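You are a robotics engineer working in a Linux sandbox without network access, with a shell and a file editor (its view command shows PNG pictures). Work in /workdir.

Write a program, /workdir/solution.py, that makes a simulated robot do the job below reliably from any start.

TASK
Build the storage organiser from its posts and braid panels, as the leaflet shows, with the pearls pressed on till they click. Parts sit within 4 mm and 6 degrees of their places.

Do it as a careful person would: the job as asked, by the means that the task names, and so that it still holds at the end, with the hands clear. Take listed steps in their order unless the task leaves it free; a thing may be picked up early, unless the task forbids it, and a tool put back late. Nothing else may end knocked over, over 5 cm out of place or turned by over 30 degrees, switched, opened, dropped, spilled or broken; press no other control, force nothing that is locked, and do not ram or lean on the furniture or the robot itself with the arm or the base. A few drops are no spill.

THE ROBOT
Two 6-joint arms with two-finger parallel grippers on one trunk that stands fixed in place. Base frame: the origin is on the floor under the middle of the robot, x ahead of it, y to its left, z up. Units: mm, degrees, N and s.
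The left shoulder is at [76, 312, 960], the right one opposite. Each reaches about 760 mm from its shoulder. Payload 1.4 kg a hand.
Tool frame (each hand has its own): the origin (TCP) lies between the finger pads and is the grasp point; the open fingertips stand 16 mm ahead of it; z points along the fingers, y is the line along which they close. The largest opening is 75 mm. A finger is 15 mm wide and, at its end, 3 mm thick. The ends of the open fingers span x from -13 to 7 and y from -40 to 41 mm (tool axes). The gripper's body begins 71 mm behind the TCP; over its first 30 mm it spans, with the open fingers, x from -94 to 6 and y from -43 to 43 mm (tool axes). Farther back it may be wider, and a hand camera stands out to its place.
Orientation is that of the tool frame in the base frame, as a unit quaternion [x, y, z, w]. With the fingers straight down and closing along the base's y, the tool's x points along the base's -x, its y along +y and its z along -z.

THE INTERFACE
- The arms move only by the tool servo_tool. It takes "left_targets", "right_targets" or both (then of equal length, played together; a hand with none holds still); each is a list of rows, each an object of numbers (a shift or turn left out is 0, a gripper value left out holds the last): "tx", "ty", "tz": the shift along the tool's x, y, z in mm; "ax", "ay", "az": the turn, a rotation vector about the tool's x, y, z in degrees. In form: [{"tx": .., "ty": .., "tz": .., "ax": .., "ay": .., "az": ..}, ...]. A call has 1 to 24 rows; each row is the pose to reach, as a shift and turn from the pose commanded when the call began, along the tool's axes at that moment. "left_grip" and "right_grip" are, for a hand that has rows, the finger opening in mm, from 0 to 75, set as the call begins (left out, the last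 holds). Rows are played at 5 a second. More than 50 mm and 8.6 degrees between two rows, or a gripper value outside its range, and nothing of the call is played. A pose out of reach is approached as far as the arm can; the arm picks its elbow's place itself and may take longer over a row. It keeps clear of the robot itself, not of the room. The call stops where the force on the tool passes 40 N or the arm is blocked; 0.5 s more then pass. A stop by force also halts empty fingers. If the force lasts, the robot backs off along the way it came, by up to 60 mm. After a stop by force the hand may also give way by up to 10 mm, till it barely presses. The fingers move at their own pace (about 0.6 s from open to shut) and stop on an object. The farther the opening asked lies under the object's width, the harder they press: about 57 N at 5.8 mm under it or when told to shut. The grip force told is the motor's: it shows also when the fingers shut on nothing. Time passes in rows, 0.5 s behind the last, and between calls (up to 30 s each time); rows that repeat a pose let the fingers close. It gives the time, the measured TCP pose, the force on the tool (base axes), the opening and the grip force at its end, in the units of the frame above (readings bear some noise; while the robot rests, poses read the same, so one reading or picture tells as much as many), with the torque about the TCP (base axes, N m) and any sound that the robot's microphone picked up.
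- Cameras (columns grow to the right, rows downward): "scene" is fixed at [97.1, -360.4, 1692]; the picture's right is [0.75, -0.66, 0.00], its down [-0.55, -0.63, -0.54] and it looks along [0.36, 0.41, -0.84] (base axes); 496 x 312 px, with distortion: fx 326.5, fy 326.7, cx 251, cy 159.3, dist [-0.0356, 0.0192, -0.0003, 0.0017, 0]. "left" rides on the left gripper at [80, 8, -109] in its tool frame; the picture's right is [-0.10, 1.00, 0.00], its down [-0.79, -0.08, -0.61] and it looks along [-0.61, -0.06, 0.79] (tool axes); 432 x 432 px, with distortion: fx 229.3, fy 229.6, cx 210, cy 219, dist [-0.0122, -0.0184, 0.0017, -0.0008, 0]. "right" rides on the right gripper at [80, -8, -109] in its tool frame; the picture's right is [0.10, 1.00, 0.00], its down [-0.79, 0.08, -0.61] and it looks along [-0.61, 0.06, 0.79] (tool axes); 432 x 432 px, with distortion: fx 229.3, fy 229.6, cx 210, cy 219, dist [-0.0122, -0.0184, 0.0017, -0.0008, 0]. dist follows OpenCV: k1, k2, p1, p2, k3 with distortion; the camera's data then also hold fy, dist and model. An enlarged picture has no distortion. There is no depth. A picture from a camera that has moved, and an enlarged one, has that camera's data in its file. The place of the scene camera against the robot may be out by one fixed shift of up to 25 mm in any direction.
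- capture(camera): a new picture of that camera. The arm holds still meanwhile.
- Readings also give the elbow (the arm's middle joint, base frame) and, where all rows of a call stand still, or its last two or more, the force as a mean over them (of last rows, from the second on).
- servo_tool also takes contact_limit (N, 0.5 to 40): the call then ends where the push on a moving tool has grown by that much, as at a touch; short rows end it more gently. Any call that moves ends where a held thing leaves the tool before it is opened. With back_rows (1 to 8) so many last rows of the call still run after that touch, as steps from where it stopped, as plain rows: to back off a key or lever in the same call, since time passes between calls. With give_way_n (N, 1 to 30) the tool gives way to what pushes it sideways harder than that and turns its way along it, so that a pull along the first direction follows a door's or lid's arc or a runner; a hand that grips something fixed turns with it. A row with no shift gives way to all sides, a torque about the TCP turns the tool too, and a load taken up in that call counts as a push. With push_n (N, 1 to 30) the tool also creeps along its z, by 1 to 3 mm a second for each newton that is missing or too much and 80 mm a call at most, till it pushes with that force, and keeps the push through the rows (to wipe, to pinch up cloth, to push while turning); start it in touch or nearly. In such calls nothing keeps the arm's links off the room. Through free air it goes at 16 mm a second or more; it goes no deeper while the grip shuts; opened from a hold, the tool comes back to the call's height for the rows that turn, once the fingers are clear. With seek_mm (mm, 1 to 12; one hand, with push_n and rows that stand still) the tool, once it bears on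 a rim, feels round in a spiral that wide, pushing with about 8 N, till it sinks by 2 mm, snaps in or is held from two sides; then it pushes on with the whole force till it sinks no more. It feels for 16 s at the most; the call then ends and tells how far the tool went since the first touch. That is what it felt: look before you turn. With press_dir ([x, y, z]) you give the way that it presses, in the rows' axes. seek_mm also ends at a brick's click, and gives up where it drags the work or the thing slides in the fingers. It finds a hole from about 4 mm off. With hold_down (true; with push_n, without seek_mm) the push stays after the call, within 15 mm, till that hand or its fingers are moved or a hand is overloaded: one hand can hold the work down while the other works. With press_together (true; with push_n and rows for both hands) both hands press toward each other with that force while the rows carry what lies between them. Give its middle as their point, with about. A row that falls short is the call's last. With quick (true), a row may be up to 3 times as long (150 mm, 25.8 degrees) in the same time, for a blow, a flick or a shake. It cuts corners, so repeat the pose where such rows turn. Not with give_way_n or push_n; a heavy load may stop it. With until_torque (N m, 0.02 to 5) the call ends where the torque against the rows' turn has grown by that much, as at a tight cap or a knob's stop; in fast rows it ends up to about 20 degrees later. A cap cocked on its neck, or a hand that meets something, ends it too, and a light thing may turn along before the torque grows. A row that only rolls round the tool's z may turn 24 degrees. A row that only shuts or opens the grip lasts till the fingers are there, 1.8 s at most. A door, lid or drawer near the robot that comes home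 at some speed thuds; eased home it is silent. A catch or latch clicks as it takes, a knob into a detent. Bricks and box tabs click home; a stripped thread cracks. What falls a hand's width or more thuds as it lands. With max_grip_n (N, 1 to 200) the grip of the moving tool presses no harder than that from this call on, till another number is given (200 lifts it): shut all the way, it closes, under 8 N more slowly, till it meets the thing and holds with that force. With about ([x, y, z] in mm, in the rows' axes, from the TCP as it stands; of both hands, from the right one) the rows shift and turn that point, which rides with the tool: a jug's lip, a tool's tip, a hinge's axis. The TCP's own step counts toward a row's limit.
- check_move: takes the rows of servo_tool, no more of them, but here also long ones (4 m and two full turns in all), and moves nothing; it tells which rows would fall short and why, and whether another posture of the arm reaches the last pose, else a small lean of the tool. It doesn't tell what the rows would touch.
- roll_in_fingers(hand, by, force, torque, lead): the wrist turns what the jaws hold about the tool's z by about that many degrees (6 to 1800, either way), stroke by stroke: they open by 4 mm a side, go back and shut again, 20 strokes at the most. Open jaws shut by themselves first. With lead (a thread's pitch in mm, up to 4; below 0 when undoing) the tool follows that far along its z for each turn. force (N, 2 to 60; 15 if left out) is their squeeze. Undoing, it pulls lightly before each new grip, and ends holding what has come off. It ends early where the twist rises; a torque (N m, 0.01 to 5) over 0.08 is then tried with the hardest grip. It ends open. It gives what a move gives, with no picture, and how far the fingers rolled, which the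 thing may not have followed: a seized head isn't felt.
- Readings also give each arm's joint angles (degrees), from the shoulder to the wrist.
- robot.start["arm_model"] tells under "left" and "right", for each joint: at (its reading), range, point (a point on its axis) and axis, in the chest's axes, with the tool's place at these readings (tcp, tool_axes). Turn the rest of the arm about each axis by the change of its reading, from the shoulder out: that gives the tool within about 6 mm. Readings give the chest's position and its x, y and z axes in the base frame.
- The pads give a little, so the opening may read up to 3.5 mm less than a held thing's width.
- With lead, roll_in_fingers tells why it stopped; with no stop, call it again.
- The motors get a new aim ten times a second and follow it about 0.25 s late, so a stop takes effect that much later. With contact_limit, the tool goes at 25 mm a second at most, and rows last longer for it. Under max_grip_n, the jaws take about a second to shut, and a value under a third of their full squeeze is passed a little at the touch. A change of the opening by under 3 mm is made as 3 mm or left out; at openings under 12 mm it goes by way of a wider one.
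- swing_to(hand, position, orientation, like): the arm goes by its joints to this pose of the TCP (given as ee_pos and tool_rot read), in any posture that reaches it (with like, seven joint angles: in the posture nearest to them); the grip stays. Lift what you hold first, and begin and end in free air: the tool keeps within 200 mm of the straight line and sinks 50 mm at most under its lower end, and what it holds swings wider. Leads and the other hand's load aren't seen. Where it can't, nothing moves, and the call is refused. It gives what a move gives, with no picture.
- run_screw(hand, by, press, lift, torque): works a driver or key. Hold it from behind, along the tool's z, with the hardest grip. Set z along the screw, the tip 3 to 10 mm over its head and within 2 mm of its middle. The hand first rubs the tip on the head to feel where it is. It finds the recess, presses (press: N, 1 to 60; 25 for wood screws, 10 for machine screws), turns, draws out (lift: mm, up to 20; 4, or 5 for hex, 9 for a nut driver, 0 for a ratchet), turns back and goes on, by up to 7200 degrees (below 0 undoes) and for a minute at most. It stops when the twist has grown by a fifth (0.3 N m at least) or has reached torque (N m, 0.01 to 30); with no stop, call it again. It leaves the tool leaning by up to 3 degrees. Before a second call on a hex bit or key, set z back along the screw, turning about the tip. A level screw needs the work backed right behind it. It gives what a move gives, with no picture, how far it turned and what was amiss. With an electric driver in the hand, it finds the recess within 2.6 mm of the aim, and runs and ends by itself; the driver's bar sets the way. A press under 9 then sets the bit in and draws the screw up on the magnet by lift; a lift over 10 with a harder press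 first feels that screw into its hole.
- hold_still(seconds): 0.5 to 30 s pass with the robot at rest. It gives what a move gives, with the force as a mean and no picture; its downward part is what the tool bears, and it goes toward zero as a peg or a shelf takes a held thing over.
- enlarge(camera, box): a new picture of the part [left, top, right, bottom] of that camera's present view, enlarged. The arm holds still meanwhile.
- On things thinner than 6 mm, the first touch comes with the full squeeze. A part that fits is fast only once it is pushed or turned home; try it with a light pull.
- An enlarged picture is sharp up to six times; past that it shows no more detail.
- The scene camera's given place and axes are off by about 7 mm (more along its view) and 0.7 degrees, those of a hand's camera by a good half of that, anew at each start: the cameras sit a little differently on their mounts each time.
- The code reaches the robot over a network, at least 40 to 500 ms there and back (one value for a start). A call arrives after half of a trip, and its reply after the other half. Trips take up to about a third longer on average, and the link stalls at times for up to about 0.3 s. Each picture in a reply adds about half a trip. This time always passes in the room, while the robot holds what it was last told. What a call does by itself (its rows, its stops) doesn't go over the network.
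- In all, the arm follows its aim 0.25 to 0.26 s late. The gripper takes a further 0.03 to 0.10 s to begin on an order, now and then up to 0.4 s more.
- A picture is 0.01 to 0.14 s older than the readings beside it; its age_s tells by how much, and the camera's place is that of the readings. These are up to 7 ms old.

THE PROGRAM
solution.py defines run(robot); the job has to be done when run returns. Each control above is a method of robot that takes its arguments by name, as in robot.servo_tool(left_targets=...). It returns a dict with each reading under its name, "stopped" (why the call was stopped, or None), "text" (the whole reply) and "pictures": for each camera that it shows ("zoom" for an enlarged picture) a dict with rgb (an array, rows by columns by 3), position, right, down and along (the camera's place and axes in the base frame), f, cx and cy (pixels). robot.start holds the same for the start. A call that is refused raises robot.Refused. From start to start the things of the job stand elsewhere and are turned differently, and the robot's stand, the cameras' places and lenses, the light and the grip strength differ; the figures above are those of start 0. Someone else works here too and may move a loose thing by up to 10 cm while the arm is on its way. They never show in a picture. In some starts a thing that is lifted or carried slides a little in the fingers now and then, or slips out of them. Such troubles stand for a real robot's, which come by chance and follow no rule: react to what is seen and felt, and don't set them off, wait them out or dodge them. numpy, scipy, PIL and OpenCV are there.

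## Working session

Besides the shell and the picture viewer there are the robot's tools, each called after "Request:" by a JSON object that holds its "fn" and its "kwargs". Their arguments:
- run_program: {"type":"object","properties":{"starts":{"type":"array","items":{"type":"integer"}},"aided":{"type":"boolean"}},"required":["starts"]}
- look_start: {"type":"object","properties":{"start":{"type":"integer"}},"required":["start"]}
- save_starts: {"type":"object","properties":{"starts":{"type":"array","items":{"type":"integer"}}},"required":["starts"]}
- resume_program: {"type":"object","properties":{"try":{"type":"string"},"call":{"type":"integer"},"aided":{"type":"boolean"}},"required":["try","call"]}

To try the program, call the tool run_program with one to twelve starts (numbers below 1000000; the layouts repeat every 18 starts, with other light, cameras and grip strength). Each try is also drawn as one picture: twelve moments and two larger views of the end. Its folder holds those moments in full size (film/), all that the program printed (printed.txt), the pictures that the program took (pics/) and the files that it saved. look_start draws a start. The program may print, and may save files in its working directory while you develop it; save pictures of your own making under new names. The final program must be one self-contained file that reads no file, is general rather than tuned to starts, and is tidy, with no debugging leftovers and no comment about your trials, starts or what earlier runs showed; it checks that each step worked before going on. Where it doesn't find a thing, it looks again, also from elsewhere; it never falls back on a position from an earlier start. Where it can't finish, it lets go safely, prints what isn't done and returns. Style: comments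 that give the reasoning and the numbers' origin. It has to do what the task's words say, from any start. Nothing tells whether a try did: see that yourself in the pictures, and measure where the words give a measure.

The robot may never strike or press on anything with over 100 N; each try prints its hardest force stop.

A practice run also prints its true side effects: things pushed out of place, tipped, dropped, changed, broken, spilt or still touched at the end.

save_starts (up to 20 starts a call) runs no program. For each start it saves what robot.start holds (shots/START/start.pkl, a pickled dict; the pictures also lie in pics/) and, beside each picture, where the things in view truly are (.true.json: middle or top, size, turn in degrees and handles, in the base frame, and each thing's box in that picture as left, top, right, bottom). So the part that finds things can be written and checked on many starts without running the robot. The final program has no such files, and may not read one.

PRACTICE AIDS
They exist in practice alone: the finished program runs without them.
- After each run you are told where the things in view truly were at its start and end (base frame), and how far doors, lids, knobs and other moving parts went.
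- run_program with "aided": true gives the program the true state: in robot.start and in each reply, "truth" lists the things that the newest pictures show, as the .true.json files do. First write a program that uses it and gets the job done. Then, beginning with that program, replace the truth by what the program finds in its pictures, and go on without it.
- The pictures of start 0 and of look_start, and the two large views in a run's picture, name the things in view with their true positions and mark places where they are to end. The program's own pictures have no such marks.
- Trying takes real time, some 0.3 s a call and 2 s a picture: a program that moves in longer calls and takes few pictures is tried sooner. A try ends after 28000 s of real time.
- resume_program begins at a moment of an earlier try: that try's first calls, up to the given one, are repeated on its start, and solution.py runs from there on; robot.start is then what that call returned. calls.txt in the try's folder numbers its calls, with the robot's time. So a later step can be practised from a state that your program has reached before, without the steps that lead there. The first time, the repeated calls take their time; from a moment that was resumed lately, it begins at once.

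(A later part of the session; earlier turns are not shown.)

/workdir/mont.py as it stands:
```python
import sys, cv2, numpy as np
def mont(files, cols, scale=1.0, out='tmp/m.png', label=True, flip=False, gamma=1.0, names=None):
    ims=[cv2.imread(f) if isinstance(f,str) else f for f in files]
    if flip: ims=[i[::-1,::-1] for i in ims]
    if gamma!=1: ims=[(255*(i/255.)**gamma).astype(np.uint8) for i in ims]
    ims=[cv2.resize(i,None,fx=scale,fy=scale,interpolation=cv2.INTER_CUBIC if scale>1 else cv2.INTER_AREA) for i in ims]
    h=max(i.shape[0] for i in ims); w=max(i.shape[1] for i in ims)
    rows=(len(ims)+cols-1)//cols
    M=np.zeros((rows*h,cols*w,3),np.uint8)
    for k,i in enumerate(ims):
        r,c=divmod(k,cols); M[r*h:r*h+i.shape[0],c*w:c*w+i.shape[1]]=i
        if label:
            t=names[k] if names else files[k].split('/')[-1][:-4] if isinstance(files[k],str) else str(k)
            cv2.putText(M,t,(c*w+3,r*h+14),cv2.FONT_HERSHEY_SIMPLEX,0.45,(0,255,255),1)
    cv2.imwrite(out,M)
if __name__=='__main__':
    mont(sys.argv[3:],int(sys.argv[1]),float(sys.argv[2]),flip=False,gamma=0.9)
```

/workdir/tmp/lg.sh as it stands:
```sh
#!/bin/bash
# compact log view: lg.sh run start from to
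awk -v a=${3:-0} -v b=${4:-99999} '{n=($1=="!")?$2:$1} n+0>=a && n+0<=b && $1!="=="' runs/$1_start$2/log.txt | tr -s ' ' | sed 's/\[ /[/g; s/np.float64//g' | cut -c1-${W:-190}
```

Request:
{"fn": "run_program", "kwargs": {"starts": [48,49,50,51,52,53,54,55,56,57,60,61]}}

```text
start 48: the program ran to its end; ended at 1323 s after 682 calls; force stops 0; side effects: none; picture: runs/035_start48/film.png
truly, at the start (base frame, mm): organiser base middle [500.0, 50.0, 757.0], turned -90.0 degrees; corner post middle [448.0, 244.0, 792.0], turned 61.0 degrees; corner post middle [662.0, 355.0, 783.0], turned -102.0 degrees; dark post middle [318.0, 127.0, 788.0], turned -78.0 degrees; dark post middle [582.0, 450.0, 788.0], turned -173.0 degrees; corner post middle [437.0, 348.0, 792.0], turned 12.0 degrees; corner post middle [425.0, 430.0, 792.0], turned -178.0 degrees; braid panel middle [580.0, -160.0, 780.0], turned -90.0 degrees; braid panel middle [515.0, -285.0, 780.0], turned -90.0 degrees; braid panel middle [450.0, -160.0, 780.0], turned -90.0 degrees; braid panel middle [385.0, -285.0, 780.0], turned -90.0 degrees; braid panel middle [450.0, -285.0, 780.0], turned -90.0 degrees; braid panel middle [515.0, -160.0, 780.0], turned -90.0 degrees; handle divider middle [580.0, -285.0, 803.0], turned -90.0 degrees; pearl finial middle [372.0, 370.0, 761.0], turned -35.0 degrees; pearl finial middle [371.0, 158.0, 761.0], turned 80.0 degrees
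truly, at the end (base frame, mm): organiser base middle [366.0, 23.0, 757.0], turned -87.0 degrees; corner post middle [411.0, 125.0, 796.0], turned 3.0 degrees; corner post middle [421.0, -74.0, 796.0], turned -177.0 degrees; dark post middle [316.0, 20.0, 792.0], turned -87.0 degrees; dark post middle [416.0, 25.0, 792.0], turned -177.0 degrees; corner post middle [311.0, 120.0, 796.0], turned -88.0 degrees; corner post middle [321.0, -79.0, 796.0], turned -177.0 degrees; braid panel middle [318.0, -30.0, 796.0], turned -88.0 degrees; braid panel middle [313.0, 70.0, 796.0], turned -87.0 degrees; braid panel middle [418.0, -24.0, 796.0], turned -87.0 degrees; braid panel middle [413.0, 75.0, 796.0], turned -87.0 degrees; braid panel middle [360.0, 122.0, 796.0], turned -177.0 degrees; braid panel middle [371.0, -77.0, 796.0], turned -178.0 degrees; handle divider middle [365.0, 22.0, 819.0], turned 3.0 degrees; pearl finial middle [411.0, 125.0, 846.0], turned -151.0 degrees; pearl finial middle [421.0, -74.0, 846.0], turned 152.0 degrees
done; setbacks 1 682 266

start 49: the program ran to its end; ended at 1416 s after 698 calls; force stops 0; side effects: none; picture: runs/035_start49/film.png
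truly, at the start (base frame, mm): organiser base middle [500.0, 50.0, 757.0], turned -90.0 degrees; corner post middle [531.0, 446.0, 792.0], turned 150.0 degrees; corner post middle [358.0, 446.0, 792.0], turned -16.0 degrees; dark post middle [326.0, 228.0, 788.0], turned -106.0 degrees; dark post middle [336.0, 127.0, 788.0], turned 113.0 degrees; corner post middle [427.0, 250.0, 792.0], turned 126.0 degrees; corner post middle [635.0, 348.0, 783.0], turned 28.0 degrees; braid panel middle [580.0, -160.0, 780.0], turned -90.0 degrees; braid panel middle [515.0, -285.0, 780.0], turned -90.0 degrees; braid panel middle [450.0, -160.0, 780.0], turned -90.0 degrees; braid panel middle [385.0, -285.0, 780.0], turned -90.0 degrees; braid panel middle [450.0, -285.0, 780.0], turned -90.0 degrees; braid panel middle [515.0, -160.0, 780.0], turned -90.0 degrees; handle divider middle [580.0, -285.0, 803.0], turned -90.0 degrees; pearl finial middle [267.0, 105.0, 755.0], turned 66.0 degrees; pearl finial middle [343.0, 347.0, 761.0], turned -55.0 degrees
truly, at the end (base frame, mm): organiser base middle [367.0, 23.0, 757.0], turned -90.0 degrees; corner post middle [417.0, 123.0, 796.0], turned 92.0 degrees; corner post middle [317.0, 123.0, 796.0], turned 179.0 degrees; dark post middle [416.0, 23.0, 792.0], turned 180.0 degrees; dark post middle [316.0, 23.0, 792.0], turned 90.0 degrees; corner post middle [317.0, -77.0, 796.0], turned 0.0 degrees; corner post middle [417.0, -77.0, 796.0], turned 0.0 degrees; braid panel middle [316.0, -27.0, 796.0], turned -90.0 degrees; braid panel middle [317.0, 73.0, 796.0], turned -91.0 degrees; braid panel middle [416.0, -27.0, 796.0], turned -90.0 degrees; braid panel middle [416.0, 73.0, 796.0], turned 90.0 degrees; braid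 panel middle [366.0, 123.0, 796.0], turned 180.0 degrees; braid panel middle [366.0, -77.0, 796.0], turned 180.0 degrees; handle divider middle [366.0, 23.0, 819.0], turned 0.0 degrees; pearl finial middle [417.0, -77.0, 846.0], turned 7.0 degrees; pearl finial middle [417.0, 123.0, 846.0], turned -180.0 degrees
done; setbacks 2 698 270

start 50: the program ran to its end; ended at 1133 s after 611 calls; force stops 0; side effects: none; picture: runs/035_start50/film.png
truly, at the start (base frame, mm): organiser base middle [500.0, -50.0, 757.0], turned -90.0 degrees; corner post middle [314.0, 201.0, 792.0], turned 127.0 degrees; corner post middle [630.0, 262.0, 783.0], turned -23.0 degrees; dark post middle [534.0, 313.0, 788.0], turned 122.0 degrees; dark post middle [606.0, -6.0, 788.0], turned 98.0 degrees; corner post middle [381.0, 180.0, 792.0], turned 37.0 degrees; corner post middle [346.0, 110.0, 792.0], turned 65.0 degrees; braid panel middle [580.0, -260.0, 780.0], turned -90.0 degrees; braid panel middle [515.0, -385.0, 780.0], turned -90.0 degrees; braid panel middle [450.0, -260.0, 780.0], turned -90.0 degrees; braid panel middle [385.0, -385.0, 780.0], turned -90.0 degrees; braid panel middle [450.0, -385.0, 780.0], turned -90.0 degrees; braid panel middle [515.0, -260.0, 780.0], turned -90.0 degrees; handle divider middle [580.0, -385.0, 803.0], turned -90.0 degrees; pearl finial middle [328.0, 317.0, 761.0], turned -154.0 degrees; pearl finial middle [496.0, 356.0, 761.0], turned 94.0 degrees
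truly, at the end (base frame, mm): organiser base middle [373.0, -19.0, 757.0], turned -91.0 degrees; corner post middle [320.0, -118.0, 796.0], turned 90.0 degrees; corner post middle [420.0, -120.0, 796.0], turned -91.0 degrees; dark post middle [513.0, 156.0, 801.0], turned 107.0 degrees; dark post middle [323.0, -18.0, 792.0], turned 90.0 degrees; corner post middle [425.0, 80.0, 796.0], turned -2.0 degrees; corner post middle [325.0, 82.0, 796.0], turned -1.0 degrees; braid panel middle [581.0, -260.0, 780.0], turned -90.0 degrees; braid panel middle [516.0, -385.0, 780.0], turned -90.0 degrees; braid panel middle [451.0, -260.0, 780.0], turned -90.0 degrees; braid panel middle [386.0, -385.0, 780.0], turned -90.0 degrees; braid panel middle [451.0, -385.0, 780.0], turned -90.0 degrees; braid panel middle [516.0, -260.0, 780.0], turned -90.0 degrees; handle divider middle [581.0, -385.0, 803.0], turned -90.0 degrees; pearl finial middle [412.0, 313.0, 764.0], turned 3.0 degrees; pearl finial middle [496.0, 356.0, 761.0], turned 94.0 degrees
STUCK something holds the right hand back 609 7 5

start 51: the program ran to its end; ended at 1475 s after 726 calls; force stops 0; side effects: none; picture: runs/035_start51/film.png
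truly, at the start (base frame, mm): organiser base middle [550.0, 0.0, 757.0], turned -90.0 degrees; corner post middle [691.0, 250.0, 783.0], turned -116.0 degrees; corner post middle [497.0, 374.0, 792.0], turned -48.0 degrees; dark post middle [395.0, 151.0, 788.0], turned -117.0 degrees; dark post middle [494.0, 263.0, 788.0], turned -66.0 degrees; corner post middle [688.0, 311.0, 783.0], turned 172.0 degrees; corner post middle [377.0, 199.0, 792.0], turned 27.0 degrees; braid panel middle [630.0, -210.0, 780.0], turned -90.0 degrees; braid panel middle [565.0, -335.0, 780.0], turned -90.0 degrees; braid panel middle [500.0, -210.0, 780.0], turned -90.0 degrees; braid panel middle [435.0, -335.0, 780.0], turned -90.0 degrees; braid panel middle [500.0, -335.0, 780.0], turned -90.0 degrees; braid panel middle [565.0, -210.0, 780.0], turned -90.0 degrees; handle divider middle [630.0, -335.0, 803.0], turned -90.0 degrees; pearl finial middle [585.0, 385.0, 761.0], turned -136.0 degrees; pearl finial middle [418.0, 53.0, 761.0], turned 104.0 degrees
truly, at the end (base frame, mm): organiser base middle [414.0, 9.0, 757.0], turned -86.0 degrees; corner post middle [471.0, -88.0, 796.0], turned -177.0 degrees; corner post middle [371.0, -94.0, 796.0], turned -86.0 degrees; dark post middle [364.0, 7.0, 792.0], turned -176.0 degrees; dark post middle [464.0, 13.0, 792.0], turned -87.0 degrees; corner post middle [458.0, 112.0, 796.0], turned 94.0 degrees; corner post middle [358.0, 106.0, 796.0], turned 3.0 degrees; braid panel middle [367.0, -44.0, 796.0], turned -86.0 degrees; braid panel middle [361.0, 56.0, 796.0], turned 93.0 degrees; braid panel middle [466.0, -37.0, 796.0], turned -86.0 degrees; braid panel middle [460.0, 62.0, 796.0], turned 93.0 degrees; braid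 panel middle [408.0, 109.0, 796.0], turned 3.0 degrees; braid panel middle [420.0, -90.0, 796.0], turned -176.0 degrees; handle divider middle [414.0, 10.0, 819.0], turned 3.0 degrees; pearl finial middle [371.0, -94.0, 846.0], turned -124.0 degrees; pearl finial middle [358.0, 106.0, 846.0], turned 67.0 degrees
done; setbacks 2 726 395

start 52: the program ran to its end; ended at 1821 s after 805 calls; force stops 1, the hardest at 52 N; side effects: none; picture: runs/035_start52/film.png
truly, at the start (base frame, mm): organiser base middle [500.0, 50.0, 757.0], turned -90.0 degrees; corner post middle [570.0, 420.0, 792.0], turned 162.0 degrees; corner post middle [450.0, 209.0, 792.0], turned -127.0 degrees; dark post middle [675.0, 341.0, 779.0], turned -21.0 degrees; dark post middle [306.0, 360.0, 788.0], turned 148.0 degrees; corner post middle [340.0, 408.0, 792.0], turned -42.0 degrees; corner post middle [425.0, 396.0, 792.0], turned -33.0 degrees; braid panel middle [580.0, -160.0, 780.0], turned -90.0 degrees; braid panel middle [515.0, -285.0, 780.0], turned -90.0 degrees; braid panel middle [450.0, -160.0, 780.0], turned -90.0 degrees; braid panel middle [385.0, -285.0, 780.0], turned -90.0 degrees; braid panel middle [450.0, -285.0, 780.0], turned -90.0 degrees; braid panel middle [515.0, -160.0, 780.0], turned -90.0 degrees; handle divider middle [580.0, -285.0, 803.0], turned -90.0 degrees; pearl finial middle [346.0, 115.0, 761.0], turned 63.0 degrees; pearl finial middle [252.0, 311.0, 752.0], turned 155.0 degrees
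truly, at the end (base frame, mm): organiser base middle [371.0, 28.0, 757.0], turned -88.0 degrees; corner post middle [425.0, -70.0, 796.0], turned 93.0 degrees; corner post middle [418.0, 130.0, 796.0], turned -178.0 degrees; dark post middle [321.0, 26.0, 792.0], turned 2.0 degrees; dark post middle [421.0, 29.0, 792.0], turned 92.0 degrees; corner post middle [325.0, -74.0, 796.0], turned -178.0 degrees; corner post middle [318.0, 126.0, 796.0], turned 2.0 degrees; braid panel middle [323.0, -24.0, 796.0], turned -88.0 degrees; braid panel middle [320.0, 75.0, 796.0], turned -88.0 degrees; braid panel middle [423.0, -21.0, 796.0], turned -87.0 degrees; braid panel middle [420.0, 80.0, 796.0], turned -88.0 degrees; braid panel middle [367.0, 128.0, 796.0], turned -178.0 degrees; braid panel middle [375.0, -72.0, 796.0], turned -178.0 degrees; handle divider middle [371.0, 27.0, 819.0], turned 3.0 degrees; pearl finial middle [418.0, 130.0, 846.0], turned 136.0 degrees; pearl finial middle [318.0, 126.0, 846.0], turned -135.0 degrees
done; setbacks 4 805 322

start 53: the program ran to its end; ended at 1578 s after 753 calls; force stops 0; side effects: none; picture: runs/035_start53/film.png
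truly, at the start (base frame, mm): organiser base middle [500.0, 50.0, 757.0], turned -90.0 degrees; corner post middle [661.0, 290.0, 783.0], turned -12.0 degrees; corner post middle [385.0, 157.0, 792.0], turned -143.0 degrees; dark post middle [379.0, 265.0, 788.0], turned 38.0 degrees; dark post middle [321.0, 362.0, 788.0], turned 12.0 degrees; corner post middle [494.0, 411.0, 792.0], turned -138.0 degrees; corner post middle [316.0, 314.0, 792.0], turned -137.0 degrees; braid panel middle [580.0, -160.0, 780.0], turned -90.0 degrees; braid panel middle [515.0, -285.0, 780.0], turned -90.0 degrees; braid panel middle [450.0, -160.0, 780.0], turned -90.0 degrees; braid panel middle [385.0, -285.0, 780.0], turned -90.0 degrees; braid panel middle [450.0, -285.0, 780.0], turned -90.0 degrees; braid panel middle [515.0, -160.0, 780.0], turned -90.0 degrees; handle divider middle [580.0, -285.0, 803.0], turned -90.0 degrees; pearl finial middle [567.0, 448.0, 761.0], turned 57.0 degrees; pearl finial middle [457.0, 240.0, 761.0], turned -32.0 degrees
truly, at the end (base frame, mm): organiser base middle [370.0, 27.0, 757.0], turned -90.0 degrees; corner post middle [421.0, -73.0, 796.0], turned -90.0 degrees; corner post middle [419.0, 128.0, 796.0], turned 90.0 degrees; dark post middle [320.0, 27.0, 792.0], turned 0.0 degrees; dark post middle [420.0, 27.0, 792.0], turned -180.0 degrees; corner post middle [321.0, -73.0, 796.0], turned 90.0 degrees; corner post middle [319.0, 127.0, 796.0], turned 91.0 degrees; braid panel middle [320.0, -23.0, 796.0], turned -90.0 degrees; braid panel middle [320.0, 76.0, 796.0], turned -90.0 degrees; braid panel middle [420.0, -22.0, 796.0], turned -89.0 degrees; braid panel middle [419.0, 77.0, 796.0], turned -90.0 degrees;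 braid panel middle [369.0, 128.0, 796.0], turned 0.0 degrees; braid panel middle [370.0, -73.0, 796.0], turned -180.0 degrees; handle divider middle [369.0, 27.0, 819.0], turned 0.0 degrees; pearl finial middle [319.0, 127.0, 846.0], turned -52.0 degrees; pearl finial middle [321.0, -73.0, 846.0], turned -105.0 degrees
done; setbacks 2 753 508

start 54: the program ran to its end; ended at 1333 s after 693 calls; force stops 0; side effects: none; picture: runs/035_start54/film.png
truly, at the start (base frame, mm): organiser base middle [500.0, 0.0, 757.0], turned -90.0 degrees; corner post middle [550.0, 411.0, 792.0], turned 36.0 degrees; corner post middle [649.0, 318.0, 783.0], turned -103.0 degrees; dark post middle [426.0, 285.0, 788.0], turned -13.0 degrees; dark post middle [504.0, 392.0, 788.0], turned -25.0 degrees; corner post middle [331.0, 265.0, 792.0], turned 146.0 degrees; corner post middle [611.0, 387.0, 792.0], turned 40.0 degrees; braid panel middle [580.0, -210.0, 780.0], turned -90.0 degrees; braid panel middle [515.0, -335.0, 780.0], turned -90.0 degrees; braid panel middle [450.0, -210.0, 780.0], turned -90.0 degrees; braid panel middle [385.0, -335.0, 780.0], turned -90.0 degrees; braid panel middle [450.0, -335.0, 780.0], turned -90.0 degrees; braid panel middle [515.0, -210.0, 780.0], turned -90.0 degrees; handle divider middle [580.0, -335.0, 803.0], turned -90.0 degrees; pearl finial middle [441.0, 429.0, 761.0], turned 15.0 degrees; pearl finial middle [501.0, 347.0, 761.0], turned 123.0 degrees
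truly, at the end (base frame, mm): organiser base middle [364.0, 19.0, 757.0], turned -89.0 degrees; corner post middle [315.0, -81.0, 796.0], turned -90.0 degrees; corner post middle [415.0, -81.0, 796.0], turned -179.0 degrees; dark post middle [415.0, 19.0, 792.0], turned -89.0 degrees; dark post middle [314.0, 19.0, 792.0], turned -91.0 degrees; corner post middle [314.0, 119.0, 796.0], turned 0.0 degrees; corner post middle [413.0, 120.0, 796.0], turned -1.0 degrees; braid panel middle [315.0, -30.0, 796.0], turned -90.0 degrees; braid panel middle [313.0, 68.0, 796.0], turned -90.0 degrees; braid panel middle [415.0, -31.0, 796.0], turned -89.0 degrees; braid panel middle [413.0, 70.0, 796.0], turned -89.0 degrees; braid panel middle [363.0, 119.0, 796.0], turned -179.0 degrees; braid panel middle [365.0, -81.0, 796.0], turned -180.0 degrees; handle divider middle [365.0, 19.0, 819.0], turned 1.0 degrees; pearl finial middle [413.0, 120.0, 846.0], turned 29.0 degrees; pearl finial middle [314.0, 119.0, 846.0], turned -58.0 degrees
done; setbacks 1 693 401

start 55: the program ran to its end; ended at 1364 s after 686 calls; force stops 0; side effects: none; picture: runs/035_start55/film.png
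truly, at the start (base frame, mm): organiser base middle [500.0, 100.0, 757.0], turned -90.0 degrees; corner post middle [635.0, 345.0, 783.0], turned 62.0 degrees; corner post middle [329.0, 387.0, 792.0], turned -51.0 degrees; dark post middle [660.0, 395.0, 779.0], turned 23.0 degrees; dark post middle [369.0, 255.0, 788.0], turned -157.0 degrees; corner post middle [395.0, 417.0, 792.0], turned -24.0 degrees; corner post middle [355.0, 477.0, 792.0], turned 177.0 degrees; braid panel middle [580.0, -110.0, 780.0], turned -90.0 degrees; braid panel middle [515.0, -235.0, 780.0], turned -90.0 degrees; braid panel middle [450.0, -110.0, 780.0], turned -90.0 degrees; braid panel middle [385.0, -235.0, 780.0], turned -90.0 degrees; braid panel middle [450.0, -235.0, 780.0], turned -90.0 degrees; braid panel middle [515.0, -110.0, 780.0], turned -90.0 degrees; handle divider middle [580.0, -235.0, 803.0], turned -90.0 degrees; pearl finial middle [317.0, 319.0, 761.0], turned 75.0 degrees; pearl finial middle [657.0, 439.0, 752.0], turned 155.0 degrees
truly, at the end (base frame, mm): organiser base middle [370.0, 71.0, 757.0], turned -91.0 degrees; corner post middle [419.0, -30.0, 796.0], turned -1.0 degrees; corner post middle [321.0, 171.0, 796.0], turned 179.0 degrees; dark post middle [320.0, 71.0, 792.0], turned -2.0 degrees; dark post middle [420.0, 70.0, 792.0], turned 180.0 degrees; corner post middle [421.0, 170.0, 796.0], turned -91.0 degrees; corner post middle [319.0, -29.0, 796.0], turned 89.0 degrees; braid panel middle [319.0, 21.0, 796.0], turned -90.0 degrees; braid panel middle [321.0, 121.0, 796.0], turned -90.0 degrees; braid panel middle [420.0, 20.0, 796.0], turned -91.0 degrees; braid panel middle [421.0, 120.0, 796.0], turned -91.0 degrees;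 braid panel middle [368.0, -30.0, 796.0], turned 179.0 degrees; braid panel middle [372.0, 171.0, 796.0], turned -1.0 degrees; handle divider middle [370.0, 70.0, 819.0], turned 0.0 degrees; pearl finial middle [421.0, 170.0, 846.0], turned -28.0 degrees; pearl finial middle [321.0, 171.0, 846.0], turned 30.0 degrees
done; setbacks 1 686 476

start 56: the program ran to its end; ended at 1407 s after 704 calls; force stops 0; side effects: none; picture: runs/035_start56/film.png
truly, at the start (base frame, mm): organiser base middle [550.0, 0.0, 757.0], turned -90.0 degrees; corner post middle [495.0, 336.0, 792.0], turned -43.0 degrees; corner post middle [598.0, 406.0, 792.0], turned -11.0 degrees; dark post middle [489.0, 159.0, 788.0], turned -137.0 degrees; dark post middle [392.0, 205.0, 788.0], turned -178.0 degrees; corner post middle [474.0, 235.0, 792.0], turned -45.0 degrees; corner post middle [353.0, 165.0, 792.0], turned -109.0 degrees; braid panel middle [630.0, -210.0, 780.0], turned -90.0 degrees; braid panel middle [565.0, -335.0, 780.0], turned -90.0 degrees; braid panel middle [500.0, -210.0, 780.0], turned -90.0 degrees; braid panel middle [435.0, -335.0, 780.0], turned -90.0 degrees; braid panel middle [500.0, -335.0, 780.0], turned -90.0 degrees; braid panel middle [565.0, -210.0, 780.0], turned -90.0 degrees; handle divider middle [630.0, -335.0, 803.0], turned -90.0 degrees; pearl finial middle [358.0, 303.0, 761.0], turned -14.0 degrees; pearl finial middle [400.0, 289.0, 761.0], turned 8.0 degrees
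truly, at the end (base frame, mm): organiser base middle [416.0, 0.0, 757.0], turned -89.0 degrees; corner post middle [368.0, -101.0, 796.0], turned -89.0 degrees; corner post middle [465.0, 101.0, 796.0], turned -89.0 degrees; dark post middle [366.0, -1.0, 792.0], turned 91.0 degrees; dark post middle [466.0, 0.0, 792.0], turned -179.0 degrees; corner post middle [365.0, 99.0, 796.0], turned -89.0 degrees; corner post middle [468.0, -100.0, 796.0], turned 92.0 degrees; braid panel middle [367.0, -50.0, 796.0], turned -89.0 degrees; braid panel middle [365.0, 49.0, 796.0], turned 90.0 degrees; braid panel middle [466.0, -50.0, 796.0], turned -89.0 degrees; braid panel middle [466.0, 50.0, 796.0], turned -89.0 degrees; braid panel middle [414.0, 100.0, 796.0], turned -179.0 degrees; braid panel middle [418.0, -100.0, 796.0], turned 180.0 degrees; handle divider middle [416.0, -1.0, 819.0], turned 1.0 degrees; pearl finial middle [465.0, 101.0, 846.0], turned -29.0 degrees; pearl finial middle [468.0, -100.0, 846.0], turned 89.0 degrees
done; setbacks 2 704 293

start 57: the program ran to its end; ended at 1531 s after 727 calls; force stops 1, the hardest at 65 N; side effects: none; picture: runs/035_start57/film.png
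truly, at the start (base frame, mm): organiser base middle [550.0, 100.0, 757.0], turned -90.0 degrees; corner post middle [699.0, 406.0, 783.0], turned -164.0 degrees; corner post middle [542.0, 481.0, 792.0], turned 158.0 degrees; dark post middle [378.0, 310.0, 788.0], turned -105.0 degrees; dark post middle [454.0, 321.0, 788.0], turned -81.0 degrees; corner post middle [405.0, 503.0, 792.0], turned -71.0 degrees; corner post middle [505.0, 359.0, 792.0], turned 12.0 degrees; braid panel middle [630.0, -110.0, 780.0], turned -90.0 degrees; braid panel middle [565.0, -235.0, 780.0], turned -90.0 degrees; braid panel middle [500.0, -110.0, 780.0], turned -90.0 degrees; braid panel middle [435.0, -235.0, 780.0], turned -90.0 degrees; braid panel middle [500.0, -235.0, 780.0], turned -90.0 degrees; braid panel middle [565.0, -110.0, 780.0], turned -90.0 degrees; handle divider middle [630.0, -235.0, 803.0], turned -90.0 degrees; pearl finial middle [412.0, 455.0, 761.0], turned 151.0 degrees; pearl finial middle [465.0, 484.0, 761.0], turned -101.0 degrees
truly, at the end (base frame, mm): organiser base middle [419.0, 73.0, 757.0], turned -90.0 degrees; corner post middle [469.0, -27.0, 796.0], turned -180.0 degrees; corner post middle [468.0, 173.0, 796.0], turned 90.0 degrees; dark post middle [469.0, 73.0, 792.0], turned -180.0 degrees; dark post middle [369.0, 72.0, 792.0], turned -90.0 degrees; corner post middle [368.0, 172.0, 796.0], turned -90.0 degrees; corner post middle [369.0, -28.0, 796.0], turned 0.0 degrees; braid panel middle [369.0, 22.0, 796.0], turned -90.0 degrees; braid panel middle [368.0, 122.0, 796.0], turned -89.0 degrees; braid panel middle [468.0, 124.0, 796.0], turned -89.0 degrees; braid panel middle [469.0, 23.0, 796.0], turned -90.0 degrees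; braid panel middle [418.0, 173.0, 796.0], turned -180.0 degrees; braid panel middle [419.0, -28.0, 796.0], turned -180.0 degrees; handle divider middle [420.0, 72.0, 819.0], turned 0.0 degrees; pearl finial middle [368.0, 172.0, 846.0], turned -118.0 degrees; pearl finial middle [468.0, 173.0, 846.0], turned 119.0 degrees
done; setbacks 3 727 581

start 60: the program ran to its end; ended at 1600 s after 737 calls; force stops 0; side effects: none; picture: runs/035_start60/film.png
truly, at the start (base frame, mm): organiser base middle [550.0, 50.0, 757.0], turned -90.0 degrees; corner post middle [468.0, 302.0, 792.0], turned 130.0 degrees; corner post middle [379.0, 415.0, 792.0], turned -33.0 degrees; dark post middle [490.0, 206.0, 788.0], turned 12.0 degrees; dark post middle [590.0, 443.0, 788.0], turned -85.0 degrees; corner post middle [679.0, 304.0, 783.0], turned 10.0 degrees; corner post middle [360.0, 262.0, 792.0], turned 86.0 degrees; braid panel middle [630.0, -160.0, 780.0], turned -90.0 degrees; braid panel middle [565.0, -285.0, 780.0], turned -90.0 degrees; braid panel middle [500.0, -160.0, 780.0], turned -90.0 degrees; braid panel middle [435.0, -285.0, 780.0], turned -90.0 degrees; braid panel middle [500.0, -285.0, 780.0], turned -90.0 degrees; braid panel middle [565.0, -160.0, 780.0], turned -90.0 degrees; handle divider middle [630.0, -285.0, 803.0], turned -90.0 degrees; pearl finial middle [349.0, 182.0, 761.0], turned -17.0 degrees; pearl finial middle [426.0, 317.0, 761.0], turned 95.0 degrees
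truly, at the end (base frame, mm): organiser base middle [410.0, 42.0, 757.0], turned -90.0 degrees; corner post middle [461.0, 142.0, 796.0], turned 91.0 degrees; corner post middle [360.0, -58.0, 796.0], turned -90.0 degrees; dark post middle [460.0, 42.0, 792.0], turned 0.0 degrees; dark post middle [360.0, 42.0, 792.0], turned -90.0 degrees; corner post middle [460.0, -58.0, 796.0], turned 0.0 degrees; corner post middle [361.0, 142.0, 796.0], turned 89.0 degrees; braid panel middle [360.0, -9.0, 796.0], turned -90.0 degrees; braid panel middle [361.0, 91.0, 796.0], turned -90.0 degrees; braid panel middle [460.0, -9.0, 796.0], turned -90.0 degrees; braid panel middle [461.0, 91.0, 796.0], turned -90.0 degrees; braid panel middle [410.0, 141.0, 796.0], turned 180.0 degrees; braid panel middle [409.0, -58.0, 796.0], turned 179.0 degrees; handle divider middle [409.0, 41.0, 819.0], turned -1.0 degrees; pearl finial middle [360.0, -58.0, 846.0], turned -61.0 degrees; pearl finial middle [361.0, 142.0, 846.0], turned -171.0 degrees
done; setbacks 1 737 287

start 61: the program ran to its end; ended at 1921 s after 771 calls; force stops 0; side effects: none; picture: runs/035_start61/film.png
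truly, at the start (base frame, mm): organiser base middle [400.0, -50.0, 757.0], turned -90.0 degrees; corner post middle [340.0, 109.0, 792.0], turned 13.0 degrees; corner post middle [573.0, 341.0, 751.0], turned 111.0 degrees; dark post middle [318.0, 178.0, 788.0], turned 119.0 degrees; dark post middle [411.0, 338.0, 788.0], turned -4.0 degrees; corner post middle [565.0, 239.0, 783.0], turned 129.0 degrees; corner post middle [246.0, 226.0, 792.0], turned -122.0 degrees; braid panel middle [480.0, -260.0, 780.0], turned -90.0 degrees; braid panel middle [415.0, -385.0, 780.0], turned -90.0 degrees; braid panel middle [350.0, -260.0, 780.0], turned -90.0 degrees; braid panel middle [285.0, -385.0, 780.0], turned -90.0 degrees; braid panel middle [350.0, -385.0, 780.0], turned -90.0 degrees; braid panel middle [415.0, -260.0, 780.0], turned -90.0 degrees; handle divider middle [480.0, -385.0, 803.0], turned -90.0 degrees; pearl finial middle [514.0, 191.0, 761.0], turned -7.0 degrees; pearl finial middle [277.0, 306.0, 761.0], turned -117.0 degrees
truly, at the end (base frame, mm): organiser base middle [401.0, -50.0, 757.0], turned -90.0 degrees; corner post middle [351.0, 51.0, 796.0], turned -1.0 degrees; corner post middle [450.0, -150.0, 796.0], turned 90.0 degrees; dark post middle [451.0, -50.0, 792.0], turned 90.0 degrees; dark post middle [350.0, -50.0, 792.0], turned 0.0 degrees; corner post middle [451.0, 50.0, 796.0], turned 90.0 degrees; corner post middle [350.0, -150.0, 796.0], turned -90.0 degrees; braid panel middle [349.0, -99.0, 796.0], turned -90.0 degrees; braid panel middle [351.0, 0.0, 796.0], turned -90.0 degrees; braid panel middle [451.0, -101.0, 796.0], turned -90.0 degrees; braid panel middle [451.0, -1.0, 796.0], turned 91.0 degrees;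 braid panel middle [400.0, 50.0, 796.0], turned 0.0 degrees; braid panel middle [399.0, -150.0, 796.0], turned 179.0 degrees; handle divider middle [401.0, -50.0, 819.0], turned 180.0 degrees; pearl finial middle [451.0, 50.0, 846.0], turned -163.0 degrees; pearl finial middle [350.0, -150.0, 846.0], turned 129.0 degrees
done; setbacks 2 771 572
```

```bash
cd /workdir; for s in 48 49 50 51 52 53 54 55 56 57 60 61; do echo == $s; grep -E "INJECT|TROUBLE|LOST|STUCK|gone|rethink|found \[\(|force|PLAN divider" runs/035_start$s/log.txt | tail -n +2 | grep -v "TROUBLE injected" | tr -s ' ' | cut -c1-140; done
```

```text
== 48
 495 PLAN divider [ 587. -286. 802.] 0 right insert_panel cost 12 tilt 18 skew 0 [0. 0.] 70.0
 INJECT 596 pearl [364. 394.5 795.3]
 599 LOST pearl [377.1 321.3 837. ]
 614 found [('pearl', [362.0, 395.0, 765.0], 0)] []
== 49
 486 PLAN divider [ 582. -286. 801.] 0 right insert_panel cost 12 tilt 18 skew 0 [0. 0.] 70.0
 INJECT 588 pearl [371.3 269.2 812.7]
 591 LOST pearl [362.2 249.8 841.5]
 604 found [('pearl', [351.0, 257.0, 760.0], 88)] []
 647 TROUBLE the pearl is not where it was
== 50
 INJECT 258 dark post [516. 160.1 817.6]
 261 LOST dark post [493.8 88.9 866.2]
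 465 found [('dark post', [605.0, -397.0, 778.0], 0)] []
 517 TROUBLE something holds the right hand back
 538 TROUBLE something holds the right hand back
 556 TROUBLE the dark post is not where it was
 574 TROUBLE the dark post is not where it was
 592 TROUBLE the dark post is not where it was
 609 TROUBLE something holds the right hand back
STUCK something holds the right hand back
== 51
 531 PLAN divider [ 633. -339. 801.] 0 right insert_panel cost 16 tilt 32 skew 0 [0. 0.] 70.0
 INJECT 543 divider [ 561.3 -161.5 841.9]
 546 LOST divider [515.6 -89.3 950.2]
 559 found [('divider', [609.0, -110.0, 753.0], 91)] []
 559 PLAN divider [ 609. -110. 753.] 91 right hand_over cost 125 tilt 37 skew 0 [430. 0.] 70.0
 565 TROUBLE the fingers did not get the divider
 578 gone divider [ 608.7 -111.8 751.3]
 578 found [('divider', [460.0, -114.0, 801.0], 20)] []
 590 found [('divider', [460.0, -113.0, 800.0], 21)] []
 590 PLAN divider [ 460. -113. 800.] 21 left insert_panel cost 32 tilt 27 skew 0 [0. 0.] 6
== 52
 214 TROUBLE the left arm did not get there: stopped in row 1 (left hand): the held thing left the tool; the commanded pose is now the measu
 215 LOST light post [422.1 393.2 863.7]
 229 found [('light post', [406.0, 357.0, 760.0], 90)] []
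 ! 359 servo_tool ['stopped in row 1 (left hand): the force on the tool passed its limit at 52 N (the readings are from after the stop); the
 359 TROUBLE the left arm did not get there: stopped in row 1 (left hand): the force on the tool passed its limit at 52 N (the readings are 
 375 found [('pearl', [323.0, 450.0, 765.0], 0)] []
 INJECT 545 green panel [ 402.9 -104.5 897.1]
 548 LOST green panel [395.9 -88.3 956.2]
 561 found [('green panel', [412.0, -100.0, 775.0], 16)] []
 587 PLAN divider [ 584. -287. 802.] 0 right insert_panel cost 12 tilt 18 skew 0 [0. 0.] 70.0
 674 TROUBLE the pearl does not click on
 691 rethink 15.08 press_pearl
== 53
 288 TROUBLE the pearl is not where it was
 303 gone pearl [460. 238.2 759.9]
 303 found [('pearl', [465.0, 339.0, 761.0], 87)] []
 INJECT 473 green panel [ 458.5 -193.9 839.9]
 476 LOST green panel [ 463.7 -142.8 898.3]
 489 found [('green panel', [478.0, -217.0, 790.0], 114)] []
 562 PLAN divider [ 585. -289. 804.] 0 right insert_panel cost 14 tilt 24 skew 0 [0. 0.] 70.0
== 54
 INJECT 392 red panel [ 501.1 -241. 843.8]
 395 LOST red panel [ 488.4 -195.1 896.5]
 407 found [('red panel', [470.0, -254.0, 768.0], 90)] []
 538 PLAN divider [ 583. -334. 802.] 0 right insert_panel cost 12 tilt 18 skew 0 [0. 0.] 70.0
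== 55
 INJECT 476 green panel [379.7 -72.9 881.1]
 479 LOST green panel [378.9 -48.7 936.8]
 491 found [('green panel', [386.0, -108.0, 753.0], 90)] []
 534 PLAN divider [ 585. -237. 801.] 0 right insert_panel cost 14 tilt 18 skew 0 [0. 0.] 70.0
== 56
 236 TROUBLE the pearl is not where it was
 250 gone pearl [358.3 307.1 760.2]
 250 found [('pearl', [381.0, 385.0, 762.0], 89)] []
 INJECT 522 green panel [ 479.4 -157.3 860.7]
 525 LOST green panel [ 462.6 -136.2 919.5]
 539 found [('green panel', [483.0, -155.0, 780.0], 0)] []
 565 PLAN divider [ 633. -333. 801.] 0 right insert_panel cost 17 tilt 24 skew 0 [0. 0.] 70.0
== 57
 ! 290 servo_tool ['stopped in row 1 (left hand): the force on the tool passed its limit at 65 N (the readings are from after the stop); the
 290 TROUBLE the left arm did not get there: stopped in row 1 (left hand): the force on the tool passed its limit at 65 N (the readings are 
 306 found [('pearl', [369.0, 374.0, 764.0], 0)] []
 439 TROUBLE the fingers did not get the red panel
 INJECT 494 green panel [422.6 -24.8 934.1]
 497 LOST green panel [430.3 34. 992.5]
 511 found [('green panel', [410.0, -62.0, 790.0], 90)] []
 585 PLAN divider [ 632. -237. 803.] 1 right insert_panel cost 16 tilt 30 skew 0 [0. 0.] 70.0
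== 60
 526 PLAN divider [ 631. -285. 802.] 0 right insert_panel cost 20 tilt 24 skew 0 [0. 0.] 70.0
 INJECT 625 pearl [429. 244.6 780.4]
 628 LOST pearl [422.9 232.9 816.8]
 678 found [('pearl', [429.0, 245.0, 764.0], 0)] []
== 61
 104 found [('red panel', [291.0, -384.0, 782.0], 1)] []
 324 TROUBLE the pearl is not where it was
 338 gone pearl [365.7 225.3 757.9]
 338 found [('pearl', [338.0, 144.0, 759.0], 87)] []
 526 PLAN divider [ 487. -383. 801.] 0 right insert_panel cost 0 tilt 18 skew 0 [0. 0.] 6
 INJECT 540 divider [417. -82.8 913.2]
 543 LOST divider [ 398.5 -57.5 1017. ]
 576 found [('divider', [394.0, -79.0, 837.0], 45)] []
 576 PLAN divider [394. -79. 837.] 45 right insert_panel cost 33 tilt 28 skew 16 [0. 0.] 6
```

```bash
cd /workdir; W=170 tmp/lg.sh 035 52 347 360; W=170 tmp/lg.sh 035 57 278 291; sed -n 355,360p runs/035_start52/calls.txt | tr '\n' ';'; echo; W=150 tmp/lg.sh 035 51 559 566;  W=150 tmp/lg.sh 035 50 465 556; W=150 tmp/lg.sh 035 57 428 440; W=120 tmp/lg.sh 035 52 612 675 | grep -v inspect | head -30
```

```text
 347 refind 1.0 104 [-2. -4.1 0.3 0.8 -0.6 -0. ]
 351 took pearl 22.1 [0.6 2. 0.6 -0.1 0. 0.1]
 357 set [4.4 -1.8 -3.8 0.8 1.2 1.3] [-5.2 -10.6 33.9]
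 ! 359 servo_tool ['stopped in row 1 (left hand): the force on the tool passed its limit at 52 N (the readings are from after the stop); the commanded pose is now the mea
 359 TROUBLE the left arm did not get there: stopped in row 1 (left hand): the force on the tool passed its limit at 52 N (the readings are from after the stop); the comm
 280 refind 0.9 74 [0.3 -2.2 -3.6 -1.1 -0.7 -0. ]
 283 took pearl 20.9 [-0.5 0.1 -0.6 -0. 0.2 0.2]
 288 set [-0.5 -1. -0.3 0.2 0.1 0.1] [-8.4 -1.8 20.6]
 ! 290 servo_tool ['stopped in row 1 (left hand): the force on the tool passed its limit at 65 N (the readings are from after the stop); the commanded pose is now the mea
 290 TROUBLE the left arm did not get there: stopped in row 1 (left hand): the force on the tool passed its limit at 65 N (the readings are from after the stop); the comm
355 747.3 s servo_tool;356 749.1 s servo_tool;357 751.4 s servo_tool;358 752.8 s servo_tool;359 754.0 s servo_tool;360 756.0 s hold_still;
 559 find base 0.83 2880 [1.8 0.5 -0.1 0. 0. -0.2]
 559 found [('divider', [609.0, -110.0, 753.0], 91)] []
 559 found [] []
 559 PLAN divider [609. -110. 753.] 91 right hand_over cost 125 tilt 37 skew 0 [430. 0.] 70.0
 561 refind 0.78 116 [2. -1.5 -1.3 -0.4 -0.8 0.6]
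 563 took divider 0.0 [-3.8 -0.6 -1.9 0.2 -0.7 0.3]
 565 TROUBLE the fingers did not get the divider
 465 found [('dark post', [605.0, -397.0, 778.0], 0)] []
 465 found [] []
 465 PLAN light post [382. 184. 793.] 0 left insert_post cost 0 tilt 19 skew 0 [50. 100.] 22
 468 refind 0.96 229 [-1.4 0.2 1. 0.1 -1. 0.6]
 471 took light post 21.2 [0.6 0.6 0.4 -0.2 -0. 0.1]
 475 inspect 0.71 36 0.91 173 [-1.1 1.3 1.3 -0.1 -0. 0.3] [1. -0.5 -0.2 -0.7 0.1 0.7]
 477 inspect 1.00 13 1.00 85 [0.1 0.4 -0. -0. 0. 0. ] [-0.3 0.2 0.7 0.2 -0. -0.1]
 482 post [-42.2 -3.3] [-0.3 2.5 -4.6] [1.9 1.5 1.9] 1.3 side [-0.9 -0.8 2.4] down [-1.2 -1.2 3.1] 5.2 up [-1.1 -0.6 8.7] home [0.9 0.5 12. ] 9.5
 484 inspect 0.80 68 0.93 140 [-1.3 0.8 -0.3 0. 0. 0.2] [-0. -0. -0.7 -0. 0.3 -0.2]
 484 seated [0.9 -0.1 -0.7 0.1 0.3 -0.6]
 486 PLAN light post [314. 205. 793.] 0 left insert_post cost 0 tilt 19 skew 0 [-50. -100.] 22
 491 refind 0.97 227 [1. 0.2 -0. -0.1 0.2 0.2]
 494 took light post 21.2 [1.1 -0.7 0.4 0.1 0.5 0.1]
 500 inspect 0.90 112 0.96 180 [2.1 -0.6 -1.1 0.1 -0.1 0.1] [-0. -2. 1.1 -0.2 0.2 -0.5]
 502 inspect 1.00 12 0.98 82 [0.1 -0.4 0. -0. 0. -0. ] [0.1 1. 1.7 -0.3 0. -0. ]
 509 post [0.3 -39.9] [2.5 1.4 -3.2] [1.2 1.7 0.5] 3.1 [-0. 2.6 2.7] side [-2.2 0.9 4.4] down [-2.4 0.6 4.7] 3.9 up [-3.3 -1. 7.7] home [-2.3 1. 9.9] 
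 511 inspect 0.87 134 0.85 149 [-2.2 -0.7 -0.3 0. 0. -0.3] [-0.2 -0.9 -1.6 -0.1 0. -0.1]
 511 seated [-0.4 0.4 0.3 -0. 0.8 0.8]
 513 PLAN dark post [605. -397. 778.] 0 right insert_post cost 76 tilt 35 skew 0 [50. 0.] 22
 516 refind 0.93 28 [7.8 1. -0.6 0.5 0. -2.3]
 517 TROUBLE something holds the right hand back
 536 found [] []
 536 found [] []
 536 PLAN dark post [611. -392. 777.] 0 right insert_post cost 77 tilt 25 skew 0 [50. 0.] 22
 538 TROUBLE something holds the right hand back
 552 found [] []
 552 found [] []
 552 PLAN dark post [611. -392. 777.] 0 right insert_post cost 63 tilt 19 skew 24 [50. 0.] 22
 555 refind 0.33 19 [-9.1 3.9 0.8 0. -0. 1.5]
 556 refind 0.3 16 [-2.4 22.9 -0. 0.2 0.1 -30.6]
 556 TROUBLE the dark post is not where it was
 431 refind 0.73 143 [-2.8 0.7 -1.5 -0.3 1.4 -0.6]
 434 eased 13.6 [-8.3 2.5 -12.5 -0.4 1.4 0.4] None
 436 took red panel 9.6 [-0.3 0.9 -0.3 -0.2 0. 0. ]
 439 TROUBLE the fingers did not get the red panel
 614 panel [0.3 0.2 0.3 0.1] [-2.7 -2.6] [-7.9 -7.6] [-8.5 -8.1]
 615 panel home [-67.6 -67.4] [-1.2 -0.9 3.3]
 618 PLAN pearl [629. 298. 762.] 1 left press_pearl cost 38 tilt 25 skew 0 [50. -100.] 23
 621 refind 0.79 64 [-4.4 1.2 2.2 -0.2 0.2 6.8]
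 624 took pearl 21.8 [-0.8 0.3 -0.4 -0. -0. 0. ]
 636 pearl over [0.8 0.2 0.1] 13.98
 638 pearl down 8.6 [0.2 0.8 12. ]
 647 pearl over [-0.3 -0.3 0.1] 15.45
 649 pearl down 9.05 [-2.7 3.5 5.5]
 653 pearl over [-0.3 -0.7 0. ] 12.18
 655 pearl down 9.16 [1.8 -2.1 8.8]
 659 pearl over [-0.7 -0.5 0.1] 14.68
 661 pearl down 9.07 [1.6 -0.3 8.9]
 665 pearl over [0.1 0.4 0.1] 12.95
 667 pearl down 9.07 [1.1 -1.4 8.7]
 671 pearl over [0.2 -0.7 0.1] 14.13
 673 pearl down 8.68 [-1.7 2.1 7.7]
 674 TROUBLE the pearl does not click on
```

```bash
cd /workdir; W=160 tmp/lg.sh 035 52 625 720 | grep -E "inspect|rethink|pearl" | sed -n '1,5p;20,40p'; python3 mont.py 4 0.65 runs/035_start52/d0{632a,635a,652a,652b}.jpg runs/035_start50/d0516a.jpg runs/035_start51/d0561a.jpg runs/035_start52/d0347a.jpg runs/035_start57/d0280a.jpg 2>&1 | tail -1; ls runs/035_start52/d06[2-5]*
```

```text
 632 inspect 0.87 231 0.56 35 [-2.7 1.4 -1.6 -0.3 -0.1 0.9] [8.2 -2.9 -6.6 -0.7 -0. 0. ]
 634 inspect 0.93 115 0.71 45 [0.1 0.2 0.6 -0.1 -0. 0. ] [-1.4 0.5 0.8 0. 0.6 0. ]
 636 pearl over [0.8 0.2 0.1] 13.98
 638 pearl down 8.6 [0.2 0.8 12. ]
 643 inspect 0.87 475 0.55 70 [0.1 -0.1 0.6 0. 0.1 -0.2] [-0.6 0.2 -0.3 1.1 2.7 0. ]
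 673 pearl down 8.68 [-1.7 2.1 7.7]
 674 TROUBLE the pearl does not click on
 691 rethink 15.08 press_pearl
 695 inspect 0.87 207 0.52 32 [-0.6 0.4 0. -0. -0. 0.1] [1.7 -0.8 -1.1 0.2 2.2 0. ]
 697 inspect 0.89 134 0.61 38 [1. 2.7 0.2 -0. -0. 0.3] [-1.1 0.5 0.5 0.2 0.4 0. ]
 698 pearl over [-0.1 0.7 0. ] 12.97
 700 pearl down 8.36 [-2.3 2.7 6.3]
 704 inspect 0.84 428 0.94 119 [0.6 -1.8 0.6 0. -0.1 -0.2] [-4.9 2.3 0.8 6.5 14.4 0.1]
 707 inspect 0.89 187 1.00 125 [-0. 2. -0.4 0. 0. 0.1] [-0.6 0.2 0. 0.2 -0.2 -0. ]
 707 pearl over [0.5 -0.1 0. ] 13.26
 709 pearl down 1.7 [-1.1 -0.4 4.4]
 716 PLAN pearl [415. 438. 762.] 0 left press_pearl cost 33 tilt 0 skew 0 [50. 100.] 23
TypeError: unsupported operand type(s) for /: 'NoneType' and 'float'
runs/035_start52/d0621a.jpg
runs/035_start52/d0632a.jpg
runs/035_start52/d0634a.jpg
runs/035_start52/d0643a.jpg
runs/035_start52/d0643b.jpg
runs/035_start52/d0647a.jpg
runs/035_start52/d0647b.jpg
runs/035_start52/d0653a.jpg
runs/035_start52/d0653b.jpg
runs/035_start52/d0659a.jpg
runs/035_start52/d0659b.jpg
```

```bash
cd /workdir; python3 mont.py 4 0.6 runs/035_start52/d0{632a,634a,653a,653b}.jpg runs/035_start50/d0516a.jpg runs/035_start51/d0561a.jpg runs/035_start52/d0347a.jpg runs/035_start57/d0280a.jpg 2>&1 | tail -1; grep -h " set \[" runs/03[045]_start*/log.txt | tr -d '[]' | awk '{print $NF}' | sort -n | awk '{a[NR]=$1} END{print NR, a[1],a[int(NR*.25)],a[int(NR*.5)],a[int(NR*.75)],a[int(NR*.9)],a[NR-3],a[NR-2],a[NR-1],a[NR]}'; grep -h "PLAN pearl" runs/035_start52/log.txt runs/035_start57/log.txt | grep -E "^ +(34[0-9]|33[0-9]|27[0-9]) "
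```

```text
174 0.5 5. 7.1 10.5 14.2 23.6 27.5 32.9 33.9
   343 PLAN pearl [253. 309. 750.] 88 left set_down cost 76 tilt 29 skew 15 [323. 454.] 23
   276 PLAN pearl [659. 400. 761.] 90 left set_down cost 33 tilt 35 skew 0 [375. 371.] 23
```

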